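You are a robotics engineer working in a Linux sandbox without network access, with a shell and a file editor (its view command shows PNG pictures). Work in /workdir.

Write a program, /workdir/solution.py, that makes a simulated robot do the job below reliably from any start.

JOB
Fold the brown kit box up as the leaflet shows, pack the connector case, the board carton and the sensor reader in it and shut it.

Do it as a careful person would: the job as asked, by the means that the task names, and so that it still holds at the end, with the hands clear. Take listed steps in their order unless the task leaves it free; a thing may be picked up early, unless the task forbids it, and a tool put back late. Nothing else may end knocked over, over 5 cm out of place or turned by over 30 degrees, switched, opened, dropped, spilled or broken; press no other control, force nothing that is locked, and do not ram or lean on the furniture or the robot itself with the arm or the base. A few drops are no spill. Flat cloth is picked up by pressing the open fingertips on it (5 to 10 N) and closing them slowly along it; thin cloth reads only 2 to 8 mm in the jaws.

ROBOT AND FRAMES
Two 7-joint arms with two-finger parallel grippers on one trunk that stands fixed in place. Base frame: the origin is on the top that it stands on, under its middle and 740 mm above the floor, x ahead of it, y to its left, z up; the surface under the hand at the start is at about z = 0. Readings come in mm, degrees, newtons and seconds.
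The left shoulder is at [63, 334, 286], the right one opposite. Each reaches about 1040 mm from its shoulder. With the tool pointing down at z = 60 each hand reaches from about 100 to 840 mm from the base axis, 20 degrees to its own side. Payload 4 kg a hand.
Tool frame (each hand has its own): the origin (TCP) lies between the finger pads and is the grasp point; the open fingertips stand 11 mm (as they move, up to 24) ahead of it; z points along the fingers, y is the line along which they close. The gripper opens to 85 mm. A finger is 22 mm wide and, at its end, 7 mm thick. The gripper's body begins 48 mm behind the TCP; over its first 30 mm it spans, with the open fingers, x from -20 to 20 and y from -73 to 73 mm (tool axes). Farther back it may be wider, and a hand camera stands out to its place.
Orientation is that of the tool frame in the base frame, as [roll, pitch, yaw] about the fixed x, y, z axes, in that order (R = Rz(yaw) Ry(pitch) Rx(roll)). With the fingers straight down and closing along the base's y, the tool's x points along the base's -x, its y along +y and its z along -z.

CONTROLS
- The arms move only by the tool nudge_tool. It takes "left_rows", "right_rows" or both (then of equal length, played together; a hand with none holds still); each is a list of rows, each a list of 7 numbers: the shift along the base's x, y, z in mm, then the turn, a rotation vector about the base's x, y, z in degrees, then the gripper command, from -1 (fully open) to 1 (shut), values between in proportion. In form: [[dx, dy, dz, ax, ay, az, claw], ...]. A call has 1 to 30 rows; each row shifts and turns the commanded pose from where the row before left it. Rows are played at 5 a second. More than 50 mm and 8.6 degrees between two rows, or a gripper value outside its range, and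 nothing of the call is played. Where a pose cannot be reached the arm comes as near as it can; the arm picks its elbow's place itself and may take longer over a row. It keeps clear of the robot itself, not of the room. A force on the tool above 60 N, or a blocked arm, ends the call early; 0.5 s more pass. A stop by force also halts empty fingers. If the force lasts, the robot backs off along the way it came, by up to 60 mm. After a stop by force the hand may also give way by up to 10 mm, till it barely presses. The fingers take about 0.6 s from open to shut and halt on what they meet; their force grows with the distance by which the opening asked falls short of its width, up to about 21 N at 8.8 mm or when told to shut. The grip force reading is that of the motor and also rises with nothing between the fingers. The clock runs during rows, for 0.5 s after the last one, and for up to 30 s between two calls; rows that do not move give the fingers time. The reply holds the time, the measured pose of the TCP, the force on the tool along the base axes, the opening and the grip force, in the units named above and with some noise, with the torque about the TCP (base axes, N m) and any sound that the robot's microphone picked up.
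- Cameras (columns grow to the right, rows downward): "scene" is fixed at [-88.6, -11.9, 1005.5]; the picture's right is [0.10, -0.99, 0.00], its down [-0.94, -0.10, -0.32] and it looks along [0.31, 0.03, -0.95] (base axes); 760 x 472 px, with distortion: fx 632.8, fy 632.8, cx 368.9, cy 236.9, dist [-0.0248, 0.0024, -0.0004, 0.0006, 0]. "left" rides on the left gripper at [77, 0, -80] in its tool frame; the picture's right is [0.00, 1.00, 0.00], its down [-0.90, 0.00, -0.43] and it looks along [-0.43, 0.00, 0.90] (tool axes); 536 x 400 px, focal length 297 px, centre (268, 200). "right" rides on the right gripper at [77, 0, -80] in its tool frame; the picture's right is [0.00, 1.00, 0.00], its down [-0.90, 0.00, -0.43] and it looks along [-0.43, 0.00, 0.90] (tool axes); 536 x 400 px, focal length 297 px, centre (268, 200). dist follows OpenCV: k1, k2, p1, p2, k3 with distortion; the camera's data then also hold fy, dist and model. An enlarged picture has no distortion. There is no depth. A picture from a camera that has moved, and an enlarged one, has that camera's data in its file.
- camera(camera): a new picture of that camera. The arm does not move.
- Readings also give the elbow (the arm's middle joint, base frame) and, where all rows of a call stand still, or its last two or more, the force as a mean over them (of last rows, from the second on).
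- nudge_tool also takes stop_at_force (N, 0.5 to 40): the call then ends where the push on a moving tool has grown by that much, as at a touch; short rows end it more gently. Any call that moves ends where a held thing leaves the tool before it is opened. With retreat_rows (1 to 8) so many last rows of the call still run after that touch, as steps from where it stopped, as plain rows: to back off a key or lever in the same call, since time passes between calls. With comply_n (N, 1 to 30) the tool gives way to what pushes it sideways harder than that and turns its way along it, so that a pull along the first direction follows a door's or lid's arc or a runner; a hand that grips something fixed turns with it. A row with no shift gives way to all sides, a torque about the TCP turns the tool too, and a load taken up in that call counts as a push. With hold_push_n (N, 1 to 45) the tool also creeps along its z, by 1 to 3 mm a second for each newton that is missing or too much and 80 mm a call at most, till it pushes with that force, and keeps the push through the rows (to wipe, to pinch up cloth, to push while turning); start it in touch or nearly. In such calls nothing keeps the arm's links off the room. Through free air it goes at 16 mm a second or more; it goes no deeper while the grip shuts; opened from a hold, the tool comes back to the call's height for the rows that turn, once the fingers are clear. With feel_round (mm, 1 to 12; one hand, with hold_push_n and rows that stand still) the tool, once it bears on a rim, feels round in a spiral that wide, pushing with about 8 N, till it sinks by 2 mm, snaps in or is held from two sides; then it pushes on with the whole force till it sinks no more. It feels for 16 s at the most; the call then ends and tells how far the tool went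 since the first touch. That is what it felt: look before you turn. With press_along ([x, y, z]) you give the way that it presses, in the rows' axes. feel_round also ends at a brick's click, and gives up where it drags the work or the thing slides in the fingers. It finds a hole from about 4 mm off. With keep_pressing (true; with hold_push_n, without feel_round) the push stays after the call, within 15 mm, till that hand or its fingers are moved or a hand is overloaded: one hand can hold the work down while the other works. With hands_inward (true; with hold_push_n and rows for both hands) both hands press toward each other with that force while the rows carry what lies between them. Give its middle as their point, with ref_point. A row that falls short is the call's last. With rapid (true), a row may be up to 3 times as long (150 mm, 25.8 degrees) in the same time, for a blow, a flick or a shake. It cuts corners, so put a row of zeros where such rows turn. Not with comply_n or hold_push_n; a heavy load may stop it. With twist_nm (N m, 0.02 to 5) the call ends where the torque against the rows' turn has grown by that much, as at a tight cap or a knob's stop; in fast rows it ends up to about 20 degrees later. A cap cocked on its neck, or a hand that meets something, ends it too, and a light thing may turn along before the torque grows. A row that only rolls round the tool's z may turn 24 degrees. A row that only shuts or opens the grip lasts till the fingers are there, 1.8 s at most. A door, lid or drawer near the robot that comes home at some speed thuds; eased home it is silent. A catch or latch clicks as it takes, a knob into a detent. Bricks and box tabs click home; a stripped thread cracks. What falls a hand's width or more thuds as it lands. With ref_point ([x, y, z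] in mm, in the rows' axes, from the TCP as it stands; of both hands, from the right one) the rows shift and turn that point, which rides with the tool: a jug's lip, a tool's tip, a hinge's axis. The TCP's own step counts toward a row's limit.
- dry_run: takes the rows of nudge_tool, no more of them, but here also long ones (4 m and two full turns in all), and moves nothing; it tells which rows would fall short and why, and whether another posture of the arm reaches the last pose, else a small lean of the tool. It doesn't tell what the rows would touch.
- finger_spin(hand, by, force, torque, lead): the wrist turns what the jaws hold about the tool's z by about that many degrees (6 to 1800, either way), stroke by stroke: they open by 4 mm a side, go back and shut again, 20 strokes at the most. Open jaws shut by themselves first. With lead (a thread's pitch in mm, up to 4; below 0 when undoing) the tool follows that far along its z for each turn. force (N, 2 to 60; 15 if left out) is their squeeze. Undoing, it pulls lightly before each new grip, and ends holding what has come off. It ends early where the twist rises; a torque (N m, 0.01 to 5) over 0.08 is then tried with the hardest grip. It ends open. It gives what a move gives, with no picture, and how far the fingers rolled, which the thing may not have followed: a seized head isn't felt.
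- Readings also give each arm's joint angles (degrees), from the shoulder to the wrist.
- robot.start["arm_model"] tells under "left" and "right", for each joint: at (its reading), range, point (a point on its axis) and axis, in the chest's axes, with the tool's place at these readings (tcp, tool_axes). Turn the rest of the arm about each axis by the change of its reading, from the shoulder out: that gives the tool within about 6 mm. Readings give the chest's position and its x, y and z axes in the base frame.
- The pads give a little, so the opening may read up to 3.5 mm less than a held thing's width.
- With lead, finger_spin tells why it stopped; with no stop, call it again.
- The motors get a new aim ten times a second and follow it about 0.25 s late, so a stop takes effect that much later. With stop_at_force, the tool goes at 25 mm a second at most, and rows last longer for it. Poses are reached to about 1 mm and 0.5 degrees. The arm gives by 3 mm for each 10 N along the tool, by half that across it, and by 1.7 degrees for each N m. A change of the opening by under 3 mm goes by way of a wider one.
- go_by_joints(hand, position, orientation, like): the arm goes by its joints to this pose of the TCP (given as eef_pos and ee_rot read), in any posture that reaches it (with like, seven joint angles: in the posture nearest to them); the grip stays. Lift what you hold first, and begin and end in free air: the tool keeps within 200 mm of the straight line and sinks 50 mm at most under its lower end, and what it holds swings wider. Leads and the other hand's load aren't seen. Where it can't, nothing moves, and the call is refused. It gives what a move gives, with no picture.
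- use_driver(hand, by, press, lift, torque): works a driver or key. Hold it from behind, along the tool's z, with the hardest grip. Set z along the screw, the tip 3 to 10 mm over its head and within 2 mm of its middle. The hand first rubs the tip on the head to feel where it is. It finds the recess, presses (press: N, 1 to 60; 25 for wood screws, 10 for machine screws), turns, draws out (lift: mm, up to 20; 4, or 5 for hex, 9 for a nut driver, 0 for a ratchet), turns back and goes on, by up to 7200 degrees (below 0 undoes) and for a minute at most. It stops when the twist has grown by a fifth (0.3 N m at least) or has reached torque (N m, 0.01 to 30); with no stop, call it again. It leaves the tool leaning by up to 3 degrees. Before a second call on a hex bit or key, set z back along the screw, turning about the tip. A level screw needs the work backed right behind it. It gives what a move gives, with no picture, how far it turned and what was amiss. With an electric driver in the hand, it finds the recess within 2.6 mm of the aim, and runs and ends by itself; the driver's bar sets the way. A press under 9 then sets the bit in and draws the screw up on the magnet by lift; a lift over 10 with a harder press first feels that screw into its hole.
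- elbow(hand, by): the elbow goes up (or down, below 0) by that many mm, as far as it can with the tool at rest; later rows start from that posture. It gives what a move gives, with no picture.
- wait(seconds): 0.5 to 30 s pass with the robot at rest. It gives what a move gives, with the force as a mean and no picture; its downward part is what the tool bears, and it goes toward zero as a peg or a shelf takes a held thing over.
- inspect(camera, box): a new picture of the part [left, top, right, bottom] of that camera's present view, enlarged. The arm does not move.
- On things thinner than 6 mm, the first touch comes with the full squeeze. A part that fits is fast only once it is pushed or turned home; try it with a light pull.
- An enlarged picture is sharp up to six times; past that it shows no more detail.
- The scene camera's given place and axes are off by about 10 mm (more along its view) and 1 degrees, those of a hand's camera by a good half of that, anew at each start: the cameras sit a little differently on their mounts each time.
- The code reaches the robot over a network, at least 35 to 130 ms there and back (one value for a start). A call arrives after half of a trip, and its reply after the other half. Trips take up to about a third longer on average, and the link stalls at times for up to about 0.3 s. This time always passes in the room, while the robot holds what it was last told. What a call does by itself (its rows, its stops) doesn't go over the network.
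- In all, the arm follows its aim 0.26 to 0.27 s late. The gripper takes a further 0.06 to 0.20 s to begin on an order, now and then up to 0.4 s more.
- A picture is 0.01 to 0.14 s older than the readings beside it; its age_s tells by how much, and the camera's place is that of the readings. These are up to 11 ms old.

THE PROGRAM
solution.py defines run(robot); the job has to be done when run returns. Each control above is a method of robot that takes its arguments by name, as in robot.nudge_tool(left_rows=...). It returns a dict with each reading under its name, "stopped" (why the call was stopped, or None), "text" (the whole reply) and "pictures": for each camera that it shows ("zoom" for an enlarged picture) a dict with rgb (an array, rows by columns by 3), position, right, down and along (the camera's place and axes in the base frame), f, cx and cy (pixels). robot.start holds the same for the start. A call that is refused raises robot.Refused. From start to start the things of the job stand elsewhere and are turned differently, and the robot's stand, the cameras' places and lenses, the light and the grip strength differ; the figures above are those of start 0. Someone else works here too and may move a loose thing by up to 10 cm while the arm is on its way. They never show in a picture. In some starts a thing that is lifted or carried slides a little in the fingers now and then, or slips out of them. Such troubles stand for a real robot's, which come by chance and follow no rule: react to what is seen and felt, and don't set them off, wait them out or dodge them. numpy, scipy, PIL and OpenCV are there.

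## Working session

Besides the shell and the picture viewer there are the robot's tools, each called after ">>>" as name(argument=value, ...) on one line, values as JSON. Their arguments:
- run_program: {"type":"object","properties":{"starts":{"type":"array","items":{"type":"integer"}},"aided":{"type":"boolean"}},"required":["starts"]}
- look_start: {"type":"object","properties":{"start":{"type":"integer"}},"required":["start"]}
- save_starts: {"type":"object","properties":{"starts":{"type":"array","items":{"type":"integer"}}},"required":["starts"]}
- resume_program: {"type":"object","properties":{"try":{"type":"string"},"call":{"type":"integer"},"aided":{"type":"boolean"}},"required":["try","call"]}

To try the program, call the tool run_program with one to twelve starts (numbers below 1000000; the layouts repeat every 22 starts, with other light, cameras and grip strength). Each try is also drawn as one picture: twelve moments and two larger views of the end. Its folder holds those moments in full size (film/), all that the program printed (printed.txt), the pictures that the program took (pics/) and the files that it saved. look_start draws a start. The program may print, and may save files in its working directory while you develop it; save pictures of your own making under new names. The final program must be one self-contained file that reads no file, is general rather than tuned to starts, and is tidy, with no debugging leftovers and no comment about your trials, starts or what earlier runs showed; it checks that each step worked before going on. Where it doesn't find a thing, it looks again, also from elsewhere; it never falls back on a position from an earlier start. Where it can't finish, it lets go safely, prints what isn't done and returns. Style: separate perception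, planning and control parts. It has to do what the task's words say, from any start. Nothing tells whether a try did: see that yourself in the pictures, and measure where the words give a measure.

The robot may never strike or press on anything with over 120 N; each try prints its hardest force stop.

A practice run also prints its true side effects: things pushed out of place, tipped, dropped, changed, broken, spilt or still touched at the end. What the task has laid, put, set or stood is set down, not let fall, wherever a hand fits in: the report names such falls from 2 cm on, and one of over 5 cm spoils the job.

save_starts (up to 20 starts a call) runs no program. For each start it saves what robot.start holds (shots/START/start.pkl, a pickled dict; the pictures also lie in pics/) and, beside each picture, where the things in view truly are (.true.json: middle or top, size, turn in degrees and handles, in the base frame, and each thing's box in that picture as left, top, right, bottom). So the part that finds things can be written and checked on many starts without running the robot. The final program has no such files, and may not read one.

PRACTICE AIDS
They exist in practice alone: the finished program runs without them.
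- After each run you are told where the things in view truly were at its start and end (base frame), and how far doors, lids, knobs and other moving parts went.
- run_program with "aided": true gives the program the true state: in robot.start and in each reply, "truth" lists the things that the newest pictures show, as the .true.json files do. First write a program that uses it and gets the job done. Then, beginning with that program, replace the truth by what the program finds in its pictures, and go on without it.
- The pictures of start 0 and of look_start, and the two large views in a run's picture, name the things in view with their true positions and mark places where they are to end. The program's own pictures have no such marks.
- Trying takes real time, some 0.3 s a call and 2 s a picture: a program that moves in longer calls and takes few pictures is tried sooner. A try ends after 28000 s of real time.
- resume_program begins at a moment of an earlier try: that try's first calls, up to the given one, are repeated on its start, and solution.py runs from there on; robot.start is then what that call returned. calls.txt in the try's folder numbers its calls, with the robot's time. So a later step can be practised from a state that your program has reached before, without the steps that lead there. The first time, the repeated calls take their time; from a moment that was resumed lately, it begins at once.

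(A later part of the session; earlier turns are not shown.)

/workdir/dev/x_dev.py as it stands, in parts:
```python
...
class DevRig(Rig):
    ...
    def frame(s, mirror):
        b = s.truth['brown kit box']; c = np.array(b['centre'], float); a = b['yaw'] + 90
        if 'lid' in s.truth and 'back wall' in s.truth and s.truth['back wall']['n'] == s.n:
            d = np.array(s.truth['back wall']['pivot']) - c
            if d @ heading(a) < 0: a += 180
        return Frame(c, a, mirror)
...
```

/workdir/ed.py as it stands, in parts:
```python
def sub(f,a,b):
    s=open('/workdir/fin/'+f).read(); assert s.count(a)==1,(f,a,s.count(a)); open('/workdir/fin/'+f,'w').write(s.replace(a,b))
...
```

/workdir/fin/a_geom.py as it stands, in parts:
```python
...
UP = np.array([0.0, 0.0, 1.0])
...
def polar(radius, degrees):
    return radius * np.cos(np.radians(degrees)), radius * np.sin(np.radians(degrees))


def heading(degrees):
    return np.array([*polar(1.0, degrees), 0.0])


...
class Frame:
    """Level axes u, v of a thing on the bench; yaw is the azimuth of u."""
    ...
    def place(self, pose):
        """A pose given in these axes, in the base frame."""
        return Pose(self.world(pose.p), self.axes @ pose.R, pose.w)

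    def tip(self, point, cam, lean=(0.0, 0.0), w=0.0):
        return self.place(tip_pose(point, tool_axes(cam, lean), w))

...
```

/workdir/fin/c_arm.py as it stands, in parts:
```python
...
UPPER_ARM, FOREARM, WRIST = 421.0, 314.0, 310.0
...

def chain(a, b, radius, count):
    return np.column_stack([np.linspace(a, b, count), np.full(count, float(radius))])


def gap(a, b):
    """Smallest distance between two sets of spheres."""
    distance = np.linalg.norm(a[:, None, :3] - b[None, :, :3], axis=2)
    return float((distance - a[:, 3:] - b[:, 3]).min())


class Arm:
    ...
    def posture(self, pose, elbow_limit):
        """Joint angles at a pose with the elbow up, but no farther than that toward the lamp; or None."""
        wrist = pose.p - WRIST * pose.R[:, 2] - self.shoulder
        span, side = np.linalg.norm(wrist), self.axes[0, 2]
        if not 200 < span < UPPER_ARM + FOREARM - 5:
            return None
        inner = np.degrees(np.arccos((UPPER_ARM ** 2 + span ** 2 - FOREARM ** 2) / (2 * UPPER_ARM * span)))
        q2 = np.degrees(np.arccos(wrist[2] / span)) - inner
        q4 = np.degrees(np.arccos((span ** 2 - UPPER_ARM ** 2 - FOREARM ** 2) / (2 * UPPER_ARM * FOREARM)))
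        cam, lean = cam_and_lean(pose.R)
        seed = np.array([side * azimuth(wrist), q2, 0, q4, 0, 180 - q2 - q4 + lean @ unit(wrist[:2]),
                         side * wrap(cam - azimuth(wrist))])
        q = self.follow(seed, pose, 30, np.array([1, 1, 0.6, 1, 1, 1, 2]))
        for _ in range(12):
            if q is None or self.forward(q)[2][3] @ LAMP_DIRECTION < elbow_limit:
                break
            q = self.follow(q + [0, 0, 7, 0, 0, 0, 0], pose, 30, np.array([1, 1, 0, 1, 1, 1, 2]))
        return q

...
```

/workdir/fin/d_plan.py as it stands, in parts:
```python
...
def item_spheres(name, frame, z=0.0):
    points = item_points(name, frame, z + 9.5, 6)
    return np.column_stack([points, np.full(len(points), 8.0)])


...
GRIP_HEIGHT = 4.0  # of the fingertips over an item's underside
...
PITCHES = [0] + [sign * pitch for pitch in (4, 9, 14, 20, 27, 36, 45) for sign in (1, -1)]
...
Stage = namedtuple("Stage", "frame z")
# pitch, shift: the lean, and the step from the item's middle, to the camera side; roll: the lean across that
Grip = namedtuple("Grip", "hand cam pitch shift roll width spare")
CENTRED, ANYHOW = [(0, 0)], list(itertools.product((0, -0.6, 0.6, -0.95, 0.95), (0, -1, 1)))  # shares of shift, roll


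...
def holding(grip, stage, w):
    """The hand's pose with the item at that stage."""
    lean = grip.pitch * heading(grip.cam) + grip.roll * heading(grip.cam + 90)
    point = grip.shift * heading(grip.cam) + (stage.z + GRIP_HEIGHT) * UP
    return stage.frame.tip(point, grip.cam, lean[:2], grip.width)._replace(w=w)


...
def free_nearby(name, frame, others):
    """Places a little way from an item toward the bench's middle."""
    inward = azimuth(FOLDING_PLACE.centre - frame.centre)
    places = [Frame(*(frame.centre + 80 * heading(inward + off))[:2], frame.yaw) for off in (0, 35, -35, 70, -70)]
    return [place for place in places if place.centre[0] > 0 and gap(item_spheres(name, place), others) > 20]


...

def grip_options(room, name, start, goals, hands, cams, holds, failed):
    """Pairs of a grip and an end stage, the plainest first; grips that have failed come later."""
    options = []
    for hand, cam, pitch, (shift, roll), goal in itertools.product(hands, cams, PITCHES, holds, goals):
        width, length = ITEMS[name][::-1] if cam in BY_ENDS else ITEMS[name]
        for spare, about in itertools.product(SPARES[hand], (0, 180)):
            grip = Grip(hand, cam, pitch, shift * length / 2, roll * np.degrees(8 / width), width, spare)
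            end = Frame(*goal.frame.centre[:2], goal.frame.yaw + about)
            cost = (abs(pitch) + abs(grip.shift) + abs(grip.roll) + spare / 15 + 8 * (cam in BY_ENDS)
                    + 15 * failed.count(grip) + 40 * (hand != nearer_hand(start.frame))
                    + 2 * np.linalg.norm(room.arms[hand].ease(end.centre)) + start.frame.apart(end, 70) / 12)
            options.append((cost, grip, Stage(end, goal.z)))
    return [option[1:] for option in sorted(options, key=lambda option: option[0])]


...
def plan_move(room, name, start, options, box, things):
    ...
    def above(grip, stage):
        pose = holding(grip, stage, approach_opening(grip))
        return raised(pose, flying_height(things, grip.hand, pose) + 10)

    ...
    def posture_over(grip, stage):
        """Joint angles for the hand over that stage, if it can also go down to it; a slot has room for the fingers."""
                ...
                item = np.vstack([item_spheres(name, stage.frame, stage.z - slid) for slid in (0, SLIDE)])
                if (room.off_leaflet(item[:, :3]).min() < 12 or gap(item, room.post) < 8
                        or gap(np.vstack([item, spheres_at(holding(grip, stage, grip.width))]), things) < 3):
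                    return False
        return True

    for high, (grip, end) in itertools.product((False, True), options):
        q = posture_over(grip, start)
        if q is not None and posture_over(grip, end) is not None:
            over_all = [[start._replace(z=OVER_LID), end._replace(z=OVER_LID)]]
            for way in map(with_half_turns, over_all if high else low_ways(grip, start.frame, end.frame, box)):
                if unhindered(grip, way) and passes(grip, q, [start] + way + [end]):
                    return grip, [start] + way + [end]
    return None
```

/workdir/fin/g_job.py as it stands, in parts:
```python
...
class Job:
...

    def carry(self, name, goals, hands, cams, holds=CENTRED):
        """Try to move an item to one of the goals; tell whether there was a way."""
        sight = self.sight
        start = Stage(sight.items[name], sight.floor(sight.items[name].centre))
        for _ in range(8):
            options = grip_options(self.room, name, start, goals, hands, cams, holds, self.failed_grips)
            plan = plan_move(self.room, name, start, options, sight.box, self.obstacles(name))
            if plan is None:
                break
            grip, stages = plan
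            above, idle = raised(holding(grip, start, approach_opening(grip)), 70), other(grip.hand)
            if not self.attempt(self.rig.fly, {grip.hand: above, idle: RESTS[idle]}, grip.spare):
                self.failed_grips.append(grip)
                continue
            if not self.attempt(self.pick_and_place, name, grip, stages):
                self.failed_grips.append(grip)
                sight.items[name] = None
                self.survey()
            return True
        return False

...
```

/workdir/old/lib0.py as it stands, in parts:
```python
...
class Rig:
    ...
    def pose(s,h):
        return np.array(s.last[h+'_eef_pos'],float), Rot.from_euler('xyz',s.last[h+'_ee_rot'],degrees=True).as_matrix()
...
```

```bash
cd /workdir && cat fin/b_see.py
```

```text
# --------------------------------------------------------------------------
# Perception
# --------------------------------------------------------------------------

BENCH = (-60.0, 400.0, -480.0, 560.0)  # where the things may lie: x from, x to, y from, y to
CARD_TINT = 0.3  # by how much log(red / blue) of card exceeds that of the bench
MOUNT_DOUBT = np.array([5.0, 5.0, 10.0, 0.7, 0.7, 0.7])  # of a camera's place and axes


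class View:
    """One picture of a hand's camera, with the robot's body as spheres at that moment."""

    def __init__(self, hand, picture, body):
        self.hand = hand
        self.raw = self.rgb = cv2.GaussianBlur(np.asarray(picture["rgb"], np.float32), (0, 0), 0.7) + 2
        self.given = (np.array(picture["position"], float),
                      np.array([picture["right"], picture["down"], picture["along"]], float))
        self.f, self.middle = float(picture["f"]), np.array([picture["cx"], picture["cy"]], float)
        self.size = np.array(self.rgb.shape[1::-1])
        self.mount(np.zeros(6))
        self.body = body[np.linalg.norm(body[:, :3] - self.position, axis=1) > body[:, 3] + 12]

    def balance(self, bench_colour):
        """Scale the colours so that the bench is grey."""
        self.rgb = self.raw / np.float32(bench_colour)
        self.logs = np.log(self.rgb + 6)

    def mount(self, correction):
        position, axes = self.given
        self.position, self.axes = position + correction[:3] @ axes, turn(correction[3:]) @ axes

    def project(self, points):
        local = (points - self.position) @ self.axes.T
        return self.middle + self.f * local[..., :2] / np.maximum(local[..., 2:], 1.0)

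    def rays(self, pixels):
        flat = (pixels - self.middle) / self.f
        return unit(np.concatenate([flat, np.ones_like(flat[..., :1])], axis=-1) @ self.axes)

    def at_height(self, pixels, z):
        rays = self.rays(pixels)
        return self.position + rays * (z - self.position[2]) / np.minimum(rays[..., 2:], -1e-3)

    def sample(self, image, pixels):
        where = (pixels.reshape(len(pixels), -1, 2) - 0.5).astype(np.float32)
        values = cv2.remap(image, where, None, cv2.INTER_LINEAR, borderMode=cv2.BORDER_REPLICATE)
        return values.reshape(pixels.shape[:-1] + image.shape[2:])

    def shows(self, points, border=4):
        """Which points lie in the picture and not behind the robot."""
        pixels = self.project(points)
        inside = ((pixels > border) & (pixels < self.size - border)).all(axis=1)
        offsets = points[inside] - self.position
        distance = np.linalg.norm(offsets, axis=1, keepdims=True)
        centres = self.body[:, :3] - self.position
        along = offsets / distance @ centres.T
        hidden = (along > 0) & (along < distance) & ((centres ** 2).sum(axis=1) - along ** 2 < self.body[:, 3] ** 2)
        inside[inside] = ~hidden.any(axis=1)
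        return inside

    def from_above(self, image, grid):
        """The image at a grid of points, and where it tells anything."""
        return self.sample(image, self.project(grid)), self.shows(grid.reshape(-1, 3)).reshape(grid.shape[:2])


def bench_grid(step, z):
    x, y = np.meshgrid(np.arange(*BENCH[:2], step), np.arange(*BENCH[2:], step), indexing="ij")
    return np.dstack([x, y, np.full_like(x, z)])


def bench_colour(views):
    """The colour, with blue at 1, of what covers most of the bench's middle and is less red than card."""
    grid = bench_grid(10.0, 0.0)[12:-3, 15:-14]
    colours = np.vstack([colour[shown] for colour, shown in (view.from_above(view.raw, grid) for view in views)])
    colours = colours / colours[:, 2:]
    low, high = np.percentile(colours[:, 0], [25, 45])
    return np.median(colours[(colours[:, 0] >= low) & (colours[:, 0] <= high)], axis=0)


def redness(rgb):
    """0 for the bench, 1 for card."""
    return np.log(rgb[..., 0] / rgb[..., 2]) / CARD_TINT


class Prism:
    """A convex outline with a height: its bounding planes, and points along its edges with their direction."""

    def __init__(self, outline, height, spacing):
        corners = np.array([(u, v, 0.0) for u, v in outline])
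        self.height = height
        points, directions, planes = [], [], [(0, 0, -1, 0), (0, 0, 1, height)]
        for a, b in zip(corners, np.roll(corners, -1, axis=0)):
            count = int(np.linalg.norm(b - a) / spacing)
            points += list(np.linspace(a, b, 2 * count + 1)[1::2])
            directions += [unit(b - a)] * count
            normal = np.cross(unit(b - a), UP)
            normal *= np.sign(normal @ (a - corners.mean(axis=0)))
            planes.append((*normal, normal @ a))
        self.planes = np.array(planes, float)
        self.points = np.vstack([points, points + height * UP])
        self.directions = np.vstack([directions, directions])

    def hit(self, placement, origin, rays):
        """How far along each ray it is met; infinite where it is not."""
        R, t = placement
        room = self.planes[:, 3] - self.planes[:, :3] @ ((origin - t) @ R)
        rate = rays @ R @ self.planes[:, :3].T
        at = room / np.where(np.abs(rate) < 1e-9, 1e-9, rate)
        enter, leave = np.where(rate < 0, at, -np.inf).max(axis=1), np.where(rate >= 0, at, np.inf).min(axis=1)
        return np.where((enter < leave) & (leave > 0), enter, np.inf)


PRISMS = {name: Prism(panel.outline, CARD, 5.0) for name, panel in PANELS.items()}


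def crease_at(name, point):
    """The panel whose crease runs through a point of this one's edge; None where that edge is cut."""
    for each, panel in PANELS.items():
        if panel.parent and name in (each, panel.parent):
            if abs((point[:2] - panel.hinge) @ heading(panel.out)[:2]) < 1:
                return each
    return None


EDGE_CREASES = [crease_at(name, point) for name, prism in PRISMS.items() for point in prism.points]


def edge_normals(view, points, directions):
    """Pixels of points on edges, and the edges' normals in the picture."""
    pixels = view.project(points)
    return pixels, unit((view.project(points + directions) - pixels)[:, ::-1] * [1, -1] + 1e-9)


def edge_contrast(view, pixels, normals):
    """From 0 for no edge to 1 for a clear one."""
    across = view.sample(view.logs, pixels + 1.2 * normals) - view.sample(view.logs, pixels - 1.2 * normals)
    return np.tanh(np.abs(across).sum(axis=-1) / 0.6)


class Shape:
    """The box in one state: the points along its edges and what a ray meets of it."""

    def __init__(self, frame, angles):
        self.angles, self.placed = angles, placements(frame, angles)
        parts = [(prism, *self.placed[name]) for name, prism in PRISMS.items()]
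        self.points = np.vstack([prism.points @ R.T + t for prism, R, t in parts])
        self.directions = np.vstack([prism.directions @ R.T for prism, R, _ in parts])

    def depth(self, view, pixels):
        rays = view.rays(pixels)
        return np.min([prism.hit(self.placed[name], view.position, rays) for name, prism in PRISMS.items()], axis=0)

    def bares(self, view, points):
        """Which points are hidden neither by the robot nor by the card."""
        shown = view.shows(points)
        distance = np.linalg.norm(points[shown] - view.position, axis=1)
        shown[shown] = self.depth(view, view.project(points[shown])) > distance - 0.7
        return shown

    def agreement(self, views):
        """The edges that the pictures show, less those that they lack; creases count by their bend."""
        weights = np.array([min(abs(self.angles[name]) / 180, 0.3) if name else 1.0 for name in EDGE_CREASES])
        total = 0.0
        for view in views:
            seen = self.bares(view, self.points)
            if seen.any():
                pixels, normals = edge_normals(view, self.points[seen], self.directions[seen])
                total += weights[seen] @ (edge_contrast(view, pixels, normals) - 0.45)
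        return total

    def silhouette(self, view):
        """Indices, pixels and outward normals of the edge points that stand out against the bench."""
        index = np.flatnonzero(view.shows(self.points))
        pixels, normals = edge_normals(view, self.points[index], self.directions[index])
        free = [np.isinf(self.depth(view, pixels + 0.05 * sign * normals)) for sign in (1, -1)]
        normals[free[1]] *= -1
        keep = free[0] != free[1]
        for distance in (2.5, 5.0):
            keep &= np.isinf(self.depth(view, pixels + distance * normals))
        return index[keep], pixels[keep], normals[keep]


def profiles(view, image, pixels, normals, reach):
    """The image along each normal in half pixels, averaged across it, and those offsets."""
    offsets = np.arange(-reach, reach + 0.25, 0.5)
    lines = pixels[:, None] + offsets[:, None] * normals[:, None]
    across = normals[:, None, ::-1] * [1, -1]
    return np.mean([view.sample(image, lines + k * across) for k in (-1.5, 0, 1.5)], axis=0), offsets


def card_edges(view, pixels, normals, reach):
    """How far along each normal the card gives way to the bench, and whether it does so clearly."""
    colour, offsets = profiles(view, view.rgb, pixels, normals, reach + 3)
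    brown, red = colour[..., 0] - colour[..., 2], redness(colour)
    drop = brown[:, 4:-8] - brown[:, 8:-4]
    step = (red[:, :-12] > 0.55) & (red[:, 12:] < 0.45)
    offsets = offsets[6:-6]
    score = np.where(step, drop, 0) * np.exp(-(offsets / (1.5 * reach)) ** 2)
    rows, k = np.arange(len(pixels)), score[:, 1:-1].argmax(axis=1) + 1
    before, peak, after = drop[rows, k - 1], drop[rows, k], drop[rows, k + 1]
    fine = np.clip(0.5 * (after - before) / np.maximum(2 * peak - before - after, 1e-3), -1, 1)
    return offsets[k] + 0.5 * fine, score[rows, k] > 0


def search_box(views, angles):
    """The place where the box's plan covers the most card and the least bench, and the best one that faces away."""
    step, half = 4.0, 62
    grid = bench_grid(step, CARD)
    votes, counts = np.zeros(grid.shape[:2]), np.zeros(grid.shape[:2])
    for view in views:
        colour, shown = view.from_above(view.rgb, grid)
        votes += shown * np.clip(4 * redness(colour) - 2, -1, 1)
        counts += shown
    card = (votes / np.maximum(counts, 1)).astype(np.float32)
    found = []
    for yaw in range(-180, 180, 3):
        plan = np.zeros((2 * half + 1, 2 * half + 1), np.float32)
        for name, (R, t) in placements(Frame(0, 0, yaw), angles).items():
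            corners = np.array([(u, v, CREASE_Z) for u, v in PANELS[name].outline]) @ R.T + t
            cv2.fillConvexPoly(plan, np.int32((corners[:, 1::-1] / step + half) * 16), 1.0, shift=4)
        score = cv2.filter2D(card, -1, plan, borderType=cv2.BORDER_CONSTANT)
        i, j = np.unravel_index(score.argmax(), score.shape)
        found.append((score[i, j], Frame(*grid[i, j, :2], yaw)))
    best, *rest = (frame for _, frame in sorted(found, key=lambda entry: -entry[0]))
    return [best, next(frame for frame in rest if abs(wrap(frame.yaw - best.yaw)) > 90)]


Fit = namedtuple("Fit", "frame found support")  # the number and the share of silhouette points that are in place


def fit_box(views, mounts, frame, angles, reaches, calibrate=False):
    """Move the box and, if asked, the cameras till its silhouettes lie on card edges."""
    x = prior = np.r_[frame.centre[:2], frame.yaw]
    spread, own = np.array([30.0, 30.0, 10.0]), Shape(Frame(0, 0, 0), angles).points
    if calibrate:
        x, prior = np.r_[x, mounts[LEFT], mounts[RIGHT]], np.r_[x, np.zeros(12)]
        spread = np.r_[spread, MOUNT_DOUBT, MOUNT_DOUBT]

    def state(x):
        if calibrate:
            mounts.update({LEFT: x[3:9].copy(), RIGHT: x[9:].copy()})
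        for view in views:
            view.mount(mounts[view.hand])
        return Frame(*x[:3])

    def misses(x, matches):
        points = state(x).world(own)
        return np.concatenate([((view.project(points[index]) - found) * normals).sum(axis=1)
                               for view, index, found, normals in matches])

    def cost(x, matches, scale):
        miss = misses(x, matches)
        return np.r_[0.5 * np.sign(miss) * scale * np.sqrt(np.log1p((miss / scale) ** 2)), (x - prior) / spread]

    for reach in reaches:
        shape, matches, total = Shape(state(x), angles), [], 0
        for view in views:
            index, pixels, normals = shape.silhouette(view)
            if len(index):
                offsets, clear = card_edges(view, pixels, normals, reach)
                matches.append((view, index[clear], (pixels + offsets[:, None] * normals)[clear], normals[clear]))
                total += len(index)
        if sum(len(match[1]) for match in matches) < 10:
            return Fit(frame, 0, float(total < 25))
        x = least_squares(cost, x, x_scale=spread, max_nfev=6, args=(matches, max(0.6, reach / 5))).x
    found = int((np.abs(misses(x, matches)) < 2.5).sum())
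    return Fit(state(x), found, found / total)


def fit_angles(views, frame, seeds, names):
    """From the best of some guesses, turn these panels in turn to where the pictures bear them out best."""
    def merit(angles):
        doubt = min(sum(min(abs(angles[name] - seed[name]), 25) for name in names) for seed in seeds)
        return Shape(frame, angles).agreement(views) - 0.25 * doubt
    best = max(seeds, key=merit)
    for step in (5, 2):
        for name in names:
            lowest = -60 if name.endswith(" ear") else 0
            choices = range(lowest, 106, step) if step > 2 else best[name] + np.arange(-4, 5, step)
            best = max([best] + [{**best, name: float(angle)} for angle in choices], key=merit)
    return best


# label: its half sizes; band: its width; hue: which channel exceeds which, and by how much
Face = namedtuple("Face", "body label band band_colour hue")
FACES = {"connector case": Face((40, 85, 170), (13.3, 29.0), 7.8, (60, 70, 85), (2, 0, 0.4)),
         "board carton": Face((195, 195, 195), (18.0, 27.0), 10.7, (65, 150, 90), (1, 0, 0.3)),
         "sensor reader": Face((35, 35, 35), (10.7, 24.5), 6.4, (175, 65, 60), (0, 1, 0.55))}


def item_marks(views, name):
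    """Places that show the item's own colour, those that show most of it first."""
    channel, over, by = FACES[name].hue
    marks = []
    for view in views:
        excess = view.logs[..., channel] - view.logs[..., over]
        mask = (excess > by) & (view.logs[..., channel] > view.logs[..., 3 - channel - over] + 0.05)
        _, _, stats, centres = cv2.connectedComponentsWithStats(mask.astype(np.uint8))
        places = view.at_height(centres[1:] + 0.5, ITEM_HEIGHT + CARD / 2)
        areas = stats[1:, 4] * (np.linalg.norm(places - view.position, axis=1) / view.f) ** 2
        for place, area, shown in zip(places, areas, view.shows(places, 0)):
            if shown and 8 < area < 4000 and BENCH[0] < place[0] < BENCH[1] and BENCH[2] < place[1] < BENCH[3]:
                marks.append((place, area))
    groups = []
    while marks:
        first = max(marks, key=lambda mark: mark[1])[0]
        near = [mark for mark in marks if np.linalg.norm(mark[0] - first) < 50]
        marks = [mark for mark in marks if np.linalg.norm(mark[0] - first) >= 50]
        places, areas = zip(*near)
        groups.append((np.average(places, 0, areas), sum(areas)))
    return [place for place, _ in sorted(groups, key=lambda group: -group[1])]


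def item_points(name, frame, z, inset=0.0):
    """A grid over an item's plan at that height."""
    width, length = np.array(ITEMS[name]) / 2 - inset
    return frame.world([(u, v, z) for u in np.linspace(-width, width, 4) for v in np.linspace(-length, length, 7)])


def is_inside(box, name, frame):
    """Whether an item lies in the box, clear of where the wings and the flap have to go."""
    points = box.local(item_points(name, frame, 0))
    return bool((np.abs(points[:, 0]) < 70).all() and (np.abs(points[:, 1] - 3) < 50).all())


def detail(logs):
    """Brightness and hue of a picture, without its grain and its shadows."""
    parts = logs @ np.float32([[1 / 3, 2, 1], [1 / 3, -2, 1], [1 / 3, 0, -2]])
    contrast = cv2.GaussianBlur(parts, (0, 0), 1.3) - cv2.GaussianBlur(parts, (0, 0), 3.2)
    return np.tanh(3 * contrast) * np.float32([1.7, 1, 1])


@functools.lru_cache(maxsize=300)
def face_pattern(name, yaw):
    """The detail of an item's top, a mm to the pixel, and its mask."""
    face, (width, length) = FACES[name], np.array(ITEMS[name]) / 2
    x, y = np.mgrid[-40:41, -40:41]
    u, v, _ = np.moveaxis(Frame(0, 0, yaw).local(np.dstack([x, y, 0 * x])), 2, 0)
    (a, b), logs = face.label, np.zeros((*x.shape, 3)) + np.log(np.add(face.body, 70) / 2)
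    body, label, band = (-width, width, -length, length), (-a, a, -b, b), (-a, face.band - a, -b, b)
    barcode, text = (0.3 * a, 0.73 * a, -0.82 * b, 0.1 * b), (-0.15 * a, 0.1 * a, -0.85 * b, 0.8 * b)
    colours = face.body, 205, face.band_colour, 75, 170
    for (left, right, low, high), colour in zip((body, label, band, barcode, text), colours):
        cover = np.clip(np.minimum.reduce([u - left, right - u, v - low, high - v]) + 0.5, 0, 1)[..., None]
        logs += cover * (np.log(colour) - logs)
    mask = np.float32((np.abs(u) < width - 1) & (np.abs(v) < length - 1))
    return detail(np.float32(logs)) * mask[..., None], mask


def fit_item(views, shape, name, near, floor):
    """The frame, with v along its length, in which an item's top matches the pictures best, and that likeness."""
    x, y = np.mgrid[-76:77, -76:77]
    grid = np.dstack([near[0] + x, near[1] + y, np.full(x.shape, floor + ITEM_HEIGHT)])
    total, weight, coarse = np.zeros(grid.shape), np.full(x.shape, 1e-9), grid[::4, ::4]
    for view in views:
        bare = np.float32(shape.bares(view, coarse.reshape(-1, 3))).reshape(coarse.shape[:2])
        share = cv2.resize(bare, x.shape) * (200 / np.linalg.norm(near - view.position)) ** 3
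        total += share[..., None] * detail(view.sample(view.logs, view.project(grid)))
        weight += share
    seen = np.float32(total / weight[..., None])
    best = -np.inf, Frame(near[0], near[1], 0.0)
    for turns in (np.arange(0, 360, 6), np.arange(-3, 4)):
        for yaw in best[1].yaw + turns:
            pattern, mask = face_pattern(name, yaw)
            power = cv2.matchTemplate((seen ** 2).sum(axis=2), mask, cv2.TM_CCORR) + 50
            likeness = cv2.matchTemplate(seen, pattern, cv2.TM_CCORR) / np.sqrt(power * (pattern ** 2).sum())
            i, j = np.unravel_index(likeness.argmax(), likeness.shape)
            if likeness[i, j] > best[0]:
                best = likeness[i, j], Frame(*grid[i + 40, j + 40, :2], yaw)
    return best[::-1]


LEAFLET_LEAN, LEAFLET_HALF_WIDTH = 35.0, 210.0


def find_leaflet(views):
    """The frame of the leaflet's foot, a long straight edge beyond the things; u points away from the robot."""
    depth, along = np.meshgrid(np.arange(355.0, 450.0), np.arange(-420.0, 480.0, 6.0), indexing="ij")
    found = []
    for yaw in np.arange(-16, 16.5, 1.0):
        grid = Frame(0, 0, yaw).world(np.dstack([depth, along, np.ones_like(depth)]))
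        edges, counts = np.zeros(depth.shape), np.zeros(depth.shape)
        for view in views:
            logs, shown = view.sample(view.logs, view.project(grid)), view.shows(grid[30])
            step = np.abs(cv2.blur(logs[4:] - logs[:-4], (3, 1))).sum(axis=2)
            edges[2:-2] += np.tanh(step / 0.25) * shown
            counts += shown
        edges = np.where(counts > 0, edges / np.maximum(counts, 1), 0.35)
        score = cv2.blur(edges, (int(LEAFLET_HALF_WIDTH / 3), 1), borderType=cv2.BORDER_CONSTANT)
        i, j = np.unravel_index(score.argmax(), score.shape)
        found.append((score[i, j], Frame(*grid[i, j, :2], yaw)))
    return max(found, key=lambda entry: entry[0])[1]


def find_bench_end(views):
    """The y of the bench's left end, which is the first edge to run all the way beyond the left arm; or None."""
    x, y = np.meshgrid(np.arange(150.0, 350.0, 8.0), np.arange(390.0, 640.0, 2.0), indexing="ij")
    strong = seen = 0
    for view in views:
        logs, shown = view.from_above(view.logs, np.dstack([x, y, np.zeros_like(x)]))
        both = shown[:, 3:] & shown[:, :-3]
        strong = strong + (both & (np.abs(logs[:, 3:] - logs[:, :-3]).sum(axis=2) > 0.3)).sum(axis=0)
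        seen = seen + both.sum(axis=0)
    edges = np.flatnonzero(strong > 0.5 * seen + 2)
    return float(y[0, edges[0] + 3]) if len(edges) else None


class Sight:
    """What the pictures have told of the things."""

    def __init__(self):
        self.mounts, self.colours = {hand: np.zeros(6) for hand in HANDS}, {}
        self.box, self.angles, self.items = None, dict.fromkeys(PANELS, 0.0), dict.fromkeys(ITEMS)

    def adjusted(self, views):
        for view in views:
            if view.hand not in self.colours:
                self.colours[view.hand] = bench_colour([each for each in views if each.hand == view.hand])
            view.balance(self.colours[view.hand])
            view.mount(self.mounts[view.hand])
        return views

    def floor(self, point):
        return CARD if off_card(self.box, self.angles, point) < 0 else 0.0

    def packed(self):
        return {name: frame for name, frame in self.items.items()
                if frame and self.angles["front wall"] > 60 and is_inside(self.box, name, frame)}

    def may_be_covered(self, name):
        """Whether an item is in the box with another one over it, or with another one lost."""
        others = [(each, frame) for each, frame in self.items.items() if each != name]
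        return name in self.packed() and any(
            frame is None or (np.abs(self.items[name].local(item_points(each, frame, 0))[:, :2])
                              < np.array(ITEMS[name]) / 2).all(axis=1).any() for each, frame in others)

    def guesses(self, outcomes):
        """The angles that the box may have after a step with one of these outcomes, or with none."""
        return [{**self.angles, **outcome} for outcome in outcomes] + [self.angles]

    def find_box(self, views, outcomes):
        """Search the whole bench for the box; the first sight of it also shows how the cameras sit."""
        fits = []
        for angles in self.guesses(outcomes):
            places = search_box(views, angles)
            fits += [fit_box(views, self.mounts, near, angles, (16, 10, 5, 3, 3), calibrate=not self.box)
                     for near in (places + [self.box] if self.box else places[:1])]
        return self.follow_box(views, outcomes, max(fits, key=lambda fit: fit.found * fit.support).frame)

    def follow_box(self, views, outcomes, near):
        """Measure the box near a place, and the panels that were worked on; tell whether it is there."""
        guesses = self.guesses(outcomes)
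        fit = max((fit_box(views, self.mounts, near, angles, (14, 8, 4, 3)) for angles in guesses),
                  key=lambda fit: fit.found * fit.support)
        worked = [name for name in PANELS if any(name in outcome for outcome in outcomes)]
        angles = fit_angles(views, fit.frame, guesses, worked)
        fit = fit_box(views, self.mounts, fit.frame, angles, (4, 3))
        if fit.support < 0.65 or fit.found < 50:
            return False
        for name, item in self.packed().items():
            x, y, _ = fit.frame.world(self.box.local(item.centre))
            self.items[name] = Frame(x, y, item.yaw + fit.frame.yaw - self.box.yaw)
        self.box, self.angles = fit.frame, angles
        return True

    def has_moved(self, views):
        fit = fit_box(views, self.mounts, self.box, self.angles, (8, 4))
        return fit.support < 0.28 or fit.found > 25 and fit.frame.apart(self.box, 100) > 6

    def measure_item(self, views, name, near):
        """In the box it may also lie on another one."""
        floor, shape = self.floor(near), Shape(self.box, self.angles)
        piled = floor > 0 and any(each != name for each in self.packed())
        return max((fit_item(views, shape, name, near, floor + k * ITEM_HEIGHT) for k in range(1 + piled)),
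                   key=lambda fit: fit[1])

    def follow_item(self, views, name):
        """Measure an item where it was or where its colour shows; forget a place that is in full view and empty."""
        known = self.items[name]
        places = ([known.centre] if known else []) + item_marks(views, name)[:3]
        fits = [self.measure_item(views, name, near) for near in places]
        frame, likeness = max(fits, key=lambda fit: fit[1], default=(None, 0))
        if likeness > 0.52:
            self.items[name] = frame
        elif known and likeness < 0.4 and not self.may_be_covered(name):
            top = item_points(name, known, self.floor(known.centre) + ITEM_HEIGHT)
            if any(Shape(self.box, self.angles).bares(view, top).all() for view in views):
                self.items[name] = None

    def follow_items(self, views):
        """Tell which items have no known place."""
        for name in ITEMS:
            self.follow_item(views, name)
        return [name for name, frame in self.items.items() if frame is None]


def off_card(frame, angles, point):
    """How far a point is from the plan of the panels that lie flat."""
    at = tuple(frame.local(point)[:2].tolist())
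    flat = [name for name, (R, _) in placements(frame, angles).items() if R[2, 2] > 0.97]
    return min(-cv2.pointPolygonTest(np.float32(PANELS[name].outline), at, True) for name in flat)
```

```bash
cd /workdir && cat t_draw.py t_trap.py dry.sh ed.py; cat runs/081*/log.txt | cut -c1-200 | head -120
```

```text
from t_reach import *
def td(k):
    n,name,f,room=sample(k) if k>=0 else (9,'connector case',Frame(66,280,-25),scene(9)[0]); ob=box_spheres(PACKING_PLACE,SHAPE); room.box=ob[:,:3]; out=[k,n,name[:4],f.centre[:2].round()]
    for i in range(2):
        t0=time.time(); s=Stage(f,0.); d=plan_move(room,name,s,grip_options(room,name,s,[Stage(p,0.) for p in free_nearby(name,f,ob)],HANDS,(90,-90,0,180),ANYHOW,[]),PACKING_PLACE,ob)
        if d is None: return out+['NONE',round(time.time()-t0)]
        f=d[1][-1].frame; out+=[d[0].hand[0],np.round(d[0][1:]),f.centre[:2].round(),'%ds'%(time.time()-t0)]
        places=[Stage(p,0.) for p in free_parking(room,name,FOLDING_PLACE,(),ob) if not alike(p,f,15,15)]; s=Stage(f,0.)
        if plan_move(room,name,s,grip_options(room,name,s,places,HANDS,(90,-90,0,180),CENTRED,[]),PACKING_PLACE,ob): return out+['OK']
    return out+['STUCK']
if __name__=='__main__':
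    K=[-1]+[r[0] for r in pickle.load(open('/tmp/reach.pkl','rb')) if not r[-2]]
    for r in Pool(2).map(td,K,1): print(*r)
from t_reach import *
F=sorted(glob.glob('runs/081_start119/shot*.pkl')); room,T=scene(9)
for f in F[-3:]:
    d=pickle.load(open(f,'rb')); q=d['q']; B={h:room.arms[h].spheres(q[h],45) for h in HANDS}
    print(d['n'],q['left'],d['pose']['left'][0],cam_and_lean(d['pose']['left'][1]),'clear',round(room.clearance(LEFT,B[LEFT]),1),'post',round(gap(B[LEFT],room.post),1),room.arms[LEFT].forward(q[LEFT])[2][[3,5]].round())
arm=room.arms[LEFT]; p=Pose(*d['pose']['left'])
for name,qa in (('now',q[LEFT]),('nominal',room.posture(LEFT,p))):
  for x,y in TURNING_PLACES+[(120,200)]:
    for cam in (-128,-60):
        place=np.array([x,y,181.]); via=Pose(place,tool_axes(cam,arm.ease(place)),40); qb=room.posture(LEFT,via)
        if qb is None: continue
        B=[arm.spheres(a,40) for a in np.linspace(qa,qb,30)]
        print(name,x,y,cam,qb.round(),'post',round(min(gap(b,room.post) for b in B)),'all',round(min(room.clearance(LEFT,b) for b in B)),'low',round(min((b[:,2]-b[:,3]).min() for b in B)))
#!/bin/bash
cd /workdir; OUT=/tmp/dry.py ./mkfin.sh x_dev.py y_aided.py || exit; export OMP_NUM_THREADS=1 OPENBLAS_NUM_THREADS=1
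A=("$@"); H=$(( (${#A[@]}+1)/2 ))
python3 fake.py "${A[@]:0:$H}" > /tmp/a.txt 2>&1 & python3 fake.py "${A[@]:$H}" > /tmp/b.txt 2>&1; wait
cat /tmp/a.txt /tmp/b.txt | grep -v " do:1" | sed 's/^ *//; s/ Not done.*//; s/The box is.*/OK/; s/\.0 / /; s/move left/L/; s/move right/R/; s/Trying again: //; s/ real.*//' | uniq | paste -sd';' | sed 's/;=====/\n==/g' | cut -c1-${W:-600}
def sub(f,a,b):
    s=open('/workdir/fin/'+f).read(); assert s.count(a)==1,(f,a,s.count(a)); open('/workdir/fin/'+f,'w').write(s.replace(a,b))
def between(f,a,b,new):
    s=open('/workdir/fin/'+f).read(); i=s.index(a); j=s.index(b,i) if b else len(s); open('/workdir/fin/'+f,'w').write(s[:i]+new+s[j:])
FW=89 WT=82 IW=97 BW=36 L=11 F=58 fw=87 ffe=90 nw=88 nbe=82 nfe=90 box=(239 -49 2 y-1) conn=(66 280 9 y-25) boar=(324 278 9 y90) sens=(325 -247 9 y90)
  #4 t854 begin:1754 l F0 0 0 w0 z264.4 r F0 0 0 w0 z265.9 fbe=83
  #5 t869 attempt:1741 J fs=89 ns=88
  #6 t882 attempt:1741 J 
  #7 t884 attempt:1741 l F0 0 0 w85 z278.9 r F0 0 0 w85 z278.7 
  #10 t888 attempt:1741 l F0 -1 0 w85 z278.6 r F0 1 0 w85 z278.8 
  #13 t894 attempt:1741 J 
  #14 t899 attempt:1741 J 
  #15 t900 attempt:1741 l F-1 0 -1 w85 z278.8 r F0 1 0 w85 z278.4 
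  see box 0.2/-0.2 n866 s1.00
  see conn 0.7/-1.0 0.58
  see boar 1.4/0.0 0.77
  see sens 1.4/0.0 0.70
  #18 t932 attempt:1741 J 
  #19 t944 attempt:1741 J 
A motion failed: go_by_joints was refused: it found no way there; nothing moved
  #20 t975 attempt:1741 J 
A motion failed: go_by_joints was refused: it found no way there; nothing moved
  #21 t1006 attempt:1741 J 
A motion failed: go_by_joints was refused: it found no way there; nothing moved
  #22 t1045 attempt:1741 J 
  #23 t1048 attempt:1741 J 
  #24 t1050 attempt:1741 J 
  #25 t1051 attempt:1741 l F0 0 -1 w85 z199.2 r F-1 -1 0 w48 z83.5 
> pick_and_place connector case #25 t1051 real 295
  #26 t1054 pick_and_place:1807 r F0 0 0 w48 z38.1 
  see low conn 1.9/-1.0 0.60
  move right 90 -27 -33.25 -14.32394487827058 32.0 15 z18 n4 67 278 > 104 210
  #28 t1056 move_item:1663 r F0 1 0 w48 z11.7 
  #29 t1058 move_item:1664 r F0 0 0 w20 z9.0 conn=(66 283 9 y-32)
A motion failed: the item is not in the fingers
  #30 t1061 withdraw:1310 r F0 0 0 w20 z69.8 
  #31 t1063 attempt:1741 l F1 0 0 w85 z272.6 r F0 1 1 w20 z258.8 
  #32 t1072 attempt:1741 J 
  #33 t1081 attempt:1741 J 
  #34 t1082 attempt:1741 l F-1 0 1 w85 z278.6 r F0 0 0 w85 z278.9 
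  #37 t1088 attempt:1741 J 
  #38 t1094 attempt:1741 J 
  #39 t1095 attempt:1741 l F0 0 0 w85 z278.7 r F0 0 0 w85 z279.2 
  #42 t1101 attempt:1741 J 
  #43 t1106 attempt:1741 J 
  #44 t1107 attempt:1741 l F0 0 0 w85 z278.5 r F0 0 0 w85 z279.2 
  see box 0.1/-0.2 n884 s1.00
  see conn 1.2/-2.0 0.58
  see boar 1.4/0.0 0.78 0.78
  see sens 1.4/0.0 0.71 0.71
  #47 t1121 attempt:1741 J 
  #48 t1123 attempt:1741 J 
  #49 t1124 attempt:1741 l F0 -1 0 w85 z169.3 r F-1 0 0 w85 z169.0 
  see box 0.4/0.0 n288 s0.93
  see sens 1.5/-1.0 0.62 0.62
  #52 t1165 attempt:1741 J 
  #53 t1167 attempt:1741 J 
  #54 t1169 attempt:1741 J 
  #55 t1170 attempt:1741 l F0 -1 0 w85 z199.1 r F0 0 0 w48 z82.6 
> pick_and_place connector case #55 t1170 real 433
  #56 t1173 pick_and_place:1807 r F0 0 -1 w48 z37.4 
  see low conn 0.6/0.0 0.61
  move right -90 20 33.25 14.32394487827058 32.0 15 z18 n4 66 282 > 104 213
  #58 t1176 move_item:1663 r F0 0 0 w48 z12.8 
  #59 t1177 move_item:1664 r F0 -1 4 w20 z11.6 conn=(64 286 9 y-36)
A motion failed: the item is not in the fingers
  #60 t1180 withdraw:1310 r F0 0 1 w20 z71.6 
  #61 t1183 attempt:1741 l F0 0 -1 w85 z271.4 r F0 0 0 w20 z261.9 
  #62 t1186 attempt:1741 J 
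  #63 t1194 attempt:1741 J 
  #64 t1196 attempt:1741 l F-1 0 0 w85 z278.8 r F0 0 0 w85 z279.1 
  #67 t1202 attempt:1741 J 
  #68 t1208 attempt:1741 J 
  #69 t1209 attempt:1741 l F0 0 0 w85 z278.6 r F0 1 0 w85 z279.2 
  #72 t1214 attempt:1741 J 
  #73 t1220 attempt:1741 J 
  #74 t1221 attempt:1741 l F0 0 0 w85 z278.7 r F0 0 0 w85 z279.1 
  see box 0.1/-0.2 n866 s0.99
  see conn 1.1/-2.0 0.57
  see boar 1.4/0.0 0.77 0.77
  see sens 1.1/0.0 0.70 0.71
  #77 t1234 attempt:1741 J 
  #78 t1236 attempt:1741 J 
  #79 t1237 attempt:1741 l F0 0 0 w85 z168.9 r F0 0 0 w85 z169.5 
  see box 0.8/0.1 n302 s0.97
  see sens 1.1/1.0 0.62
  #82 t1271 attempt:1741 J 
  #83 t1275 attempt:1741 J 
  #84 t1276 attempt:1741 l F0 0 0 w48 z77.1 r F0 1 0 w85 z173.6 
> pick_and_place connector case #84 t1276 real 574
  #85 t1279 pick_and_place:1807 l F0 -1 0 w48 z32.7 
  see low conn 2.1/0.0 0.54
  move left -90 36 33.25 0.0 32.0 0 z18 n4 66 287 > 11 226
  ! pick_and_place connector case move_item:1663 -2 l-post 30 22 | 3 lj4
  #87 t1281 move_item:1663 l F0 0 0 w48 z7.7 
  ! pick_and_place connector case move_item:1664 -2 l-post 30 22 | 3 lj4
  #88 t1283 move_item:1664 l F0 0 1 w32 z5.7 
  #89 t1285 carry:1658 l F1 -1 0 w32 z23.2 conn=(10 223 24 y-38 t3)
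  #90 t1287 move_item:1669 l F0 -1 1 w32 z5.3 conn=(11 226 9 y-38) stopped in row 5 (left hand): the force on the tool changed by as much as was asked
  #91 t1289 move_item:1677 l F1 -2 1 w37 z5.9 
  #92 t1290 move_item:1678 l F0 0 0 w37 z65.8 
  see conn 1.4/0.0 0.68 0.67
  #94 t1296 attempt:1741 l F0 -1 1 w37 z146.3 r F-1 0 -1 w85 z173.7 
A motion failed: no free way for the hands
  see box 1.8/-0.2 n100 s0.99
  see conn 0.7/0.0 0.71 0.72
  see boar 1.4/0.0 0.76
  see sens 1.4/1.0 0.72 0.73
A motion failed: no free way for the hands
A motion failed: no free way for the hands
A motion failed: no free way for the hands
A motion failed: no free way for the hands
A motion failed: no free way for the hands
A motion failed: no free way for the hands
A motion failed: no free way for the hands
A motion failed: no free way for the hands
A motion failed: no free way for the hands
A motion failed: no free way for the hands
A motion failed: no free way for the hands
A motion failed: no free way for the hands
A motion failed: no free way for the hands
A motion failed: no free way for the hands
A motion failed: no free way for the hands
A motion failed: no free way for the hands
```

```bash
cd /workdir && cp -r fin fin_ctx12b && cat t_reach.py && python3 - <<'E'
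from ed import *
sub('d_plan.py','''# pitch, shift: the lean, and the step from the item's middle, to the camera side; roll: the lean across that
Grip = namedtuple("Grip", "hand cam pitch shift roll width spare")
CENTRED, ANYHOW = [(0, 0)], list(itertools.product((0, -0.6, 0.6, -0.95, 0.95), (0, -1, 1)))  # shares of shift, roll
''','''Grip = namedtuple("Grip", "hand cam pitch shift width spare")  # pitch, shift: lean and step toward the camera side
CENTRED, ANYWHERE = (0,), (0, -0.6, 0.6, -0.95, 0.95)  # shifts, as shares of the way from an item's middle to its end
''')
sub('d_plan.py','''    lean = grip.pitch * heading(grip.cam) + grip.roll * heading(grip.cam + 90)
    point = grip.shift * heading(grip.cam) + (stage.z + GRIP_HEIGHT) * UP
    return stage.frame.tip(point, grip.cam, lean[:2], grip.width)._replace(w=w)
''','''    point = grip.shift * heading(grip.cam) + (stage.z + GRIP_HEIGHT) * UP
    return stage.frame.tip(point, grip.cam, polar(grip.pitch, grip.cam), grip.width)._replace(w=w)
''')
sub('d_plan.py','''    places = [Frame(*(frame.centre + 80 * heading(inward + off))[:2], frame.yaw) for off in (0, 35, -35, 70, -70)]
    return [place for place in places if place.centre[0] > 0 and gap(item_spheres(name, place), others) > 20]
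''','''    places = [Frame(*(frame.centre + 80 * heading(inward + off))[:2], frame.yaw + turned)
              for off in (0, 35, -35, 70, -70) for turned in (0, 45, -45, 90)]
    return [place for place in places if place.centre[0] > 50 and gap(item_spheres(name, place), others) > 20]
''')
sub('d_plan.py','''def grip_options(room, name, start, goals, hands, cams, holds, failed):''','''def grip_options(room, name, start, goals, hands, cams, shifts, failed):''')
sub('d_plan.py','''    for hand, cam, pitch, (shift, roll), goal in itertools.product(hands, cams, PITCHES, holds, goals):''','''    for hand, cam, pitch, shift, goal in itertools.product(hands, cams, PITCHES, shifts, goals):''')
sub('d_plan.py','''shift * length / 2, roll * np.degrees(8 / width), width, spare)''','''shift * length / 2, width, spare)''')
sub('d_plan.py','''abs(pitch) + abs(grip.shift) + abs(grip.roll) + spare''','''abs(pitch) + abs(grip.shift) + spare''')
sub('d_plan.py','''        if q is not None and posture_over(grip, end) is not None:
''','''        if q is not None and wrist_at(above(grip, end))[0] > 0 and posture_over(grip, end) is not None:
''')
sub('c_arm.py','''def chain(a, b, radius, count):''','''def wrist_at(pose):
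    return pose.p - WRIST * pose.R[:, 2]


def chain(a, b, radius, count):''')
sub('c_arm.py','''        wrist = pose.p - WRIST * pose.R[:, 2] - self.shoulder''','''        wrist = wrist_at(pose) - self.shoulder''')
sub('g_job.py','cams, holds=CENTRED)','cams, shifts=CENTRED)')
sub('g_job.py','hands, cams, holds, self.failed_grips','hands, cams, shifts, self.failed_grips')
sub('g_job.py','ANYHOW','ANYWHERE')
E
sed -i 's/ANYHOW/ANYWHERE/' t_draw.py; ./mkfin.sh; grep -n "solution\|import" t_reach.py off.py | head; ls /tmp/reach.pkl
```

```text
import os; os.environ['OMP_NUM_THREADS']='1'; os.environ['OPENBLAS_NUM_THREADS']='1'
from unaided import *
from multiprocessing import Pool
def scene(n):
    room=Room(st); T=things(n); t=T['box leaflet']
    room.leaflet=Frame(*(np.array(t['centre'])-93.5*heading(t['yaw']+90))[:2],t['yaw']+90); room.bench_end=510. if n in(1,4,7,16,18) else 410.
    return room,T
def sample(k):
    r=np.random.default_rng(k)
    while True:
        n=int(r.integers(22)); name=list(ITEMS)[r.integers(3)]; room,T=scene(n)
        if name not in T: continue
        c=np.array(T[name]['centre'][:2]); yaw=T[name]['yaw']
        if k%4==0: p=PARKING[2 if c[1]<0 else r.integers(2)]; c,yaw=p.centre[:2],90
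        f=Frame(*(c+polar(r.uniform(45,100),r.uniform(0,360))),yaw); P=item_points(name,f,0)
        b=Frame(*T['brown kit box']['centre'][:2],T['brown kit box']['yaw'])
        if P[:,0].min()<-45 or P[:,1].max()>room.bench_end or room.off_leaflet(P).min()<3 or np.linalg.norm(f.centre)<50: continue
        if min(off_blank([PACKING_PLACE]+([b] if k%4 else []),p) for p in P[::3])<3: continue
        return n,name,f,room
def test(k):
    n,name,f,room=sample(k); t0=time.time(); ob=box_spheres(PACKING_PLACE,SHAPE); room.box=ob[:,:3]
    places=[Stage(p,0.) for p in free_parking(room,name,FOLDING_PLACE,(),ob) if not alike(p,f,15,15)]
    s=Stage(f,0.); plan=plan_move(room,name,s,grip_options(room,name,s,places,HANDS,(90,-90,0,180),CENTRED,[]),PACKING_PLACE,ob)
    return k,n,name[:4],*np.round(f.centre[:2]).astype(int).tolist(),round(f.yaw),plan is not None,round(time.time()-t0)
if __name__=='__main__':
    R=Pool(2).map(test,range(int(sys.argv[1])),4); pickle.dump(R,open('/tmp/reach.pkl','wb'))
    print(len(R),'fail',sum(not r[-2] for r in R)); print(*[r[:-2]+r[-1:] for r in R if not r[-2]],sep='\n')
t_reach.py:1:import os; os.environ['OMP_NUM_THREADS']='1'; os.environ['OPENBLAS_NUM_THREADS']='1'
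t_reach.py:2:from unaided import *
t_reach.py:3:from multiprocessing import Pool
off.py:2:import pickle,glob,json,time,sys,os,numpy as np,cv2
off.py:5:from lay import things
/tmp/reach.pkl
```

```bash
cd /workdir && head -12 off.py && time timeout 570 python3 t_draw.py
```

```text
"""offline helpers"""
import pickle,glob,json,time,sys,os,numpy as np,cv2
np.set_printoptions(precision=1,suppress=True,linewidth=200)
G={}; exec(compile(''.join(open('/workdir/fin/'+f).read() for f in sorted(os.listdir('/workdir/fin')) if f[0] in 'abcd' and f.endswith('.py')),'fin','exec'),G); globals().update({k:v for k,v in G.items() if not k.startswith('__')})
from lay import things
st=pickle.load(open('/workdir/shots/6/start.pkl','rb'))
ROOM=Room(st); ARMS=ROOM.arms
def view(f):
    s=pickle.load(open(f,'rb')); body=np.vstack([ARMS[h].spheres(s['q'][h],s['pose'][h][2]) for h in HANDS]+[ARMS[h].column for h in HANDS]+[ROOM.post])
    v=View(s['cam'],s['pic'],body); v.s=s; return v
FLAT={n:0.0 for n in PANELS}
def draw(v,shape,scale=2):
-1 9 conn [ 66. 280.] NONE 22
13 19 sens [ 279. -414.] r [ 0. 27.  0. 66. 15.] [ 351. -378.] 19s OK
42 17 boar [ 38. 219.] r [90.  4.  0. 48. 15.] [ 87. 156.] 5s OK
51 6 conn [ 21. 262.] l [-90.  27.  33.  32.   0.] [ 97. 236.] 22s OK
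70 14 boar [102. 301.] r [180.  27.  23.  62.  15.] [169. 257.] 15s OK
113 6 conn [ 36. 218.] r [-90.   4.   0.  32.  15.] [ 85. 155.] 5s OK
117 2 sens [ 117. -297.] r [ 0. 36. 13. 66. 15.] [ 197. -301.] 16s OK
131 10 sens [ 152. -256.] r [ 0. 36.  0. 66. 15.] [ 217. -209.] 12s OK
223 7 sens [ 211. -303.] r [ 90. -27.   0.  28.  15.] [ 288. -282.] 10s OK
226 19 sens [ 325. -354.] r [90.  4.  0. 28. 15.] [ 351. -279.] 11s OK
229 9 conn [  4. 260.] l [-90.  27.  21.  32.   0.] [ 80. 237.] 20s OK
242 16 conn [111. 364.] l [90. 36. 33. 32.  0.] [191. 359.] 16s OK
350 7 sens [ 174. -258.] r [-90.  27.   0.  28.  15.] [ 235. -206.] 8s OK
360 19 sens [ 399. -302.] r [  0.   4.   0.  66. 150.] [ 321. -318.] 17s OK
365 2 sens [ 100. -327.] r [-90.  45.  31.  28.  15.] [ 180. -333.] 16s OK
real	2m21.693s
user	4m26.711s
sys	0m2.734s
```

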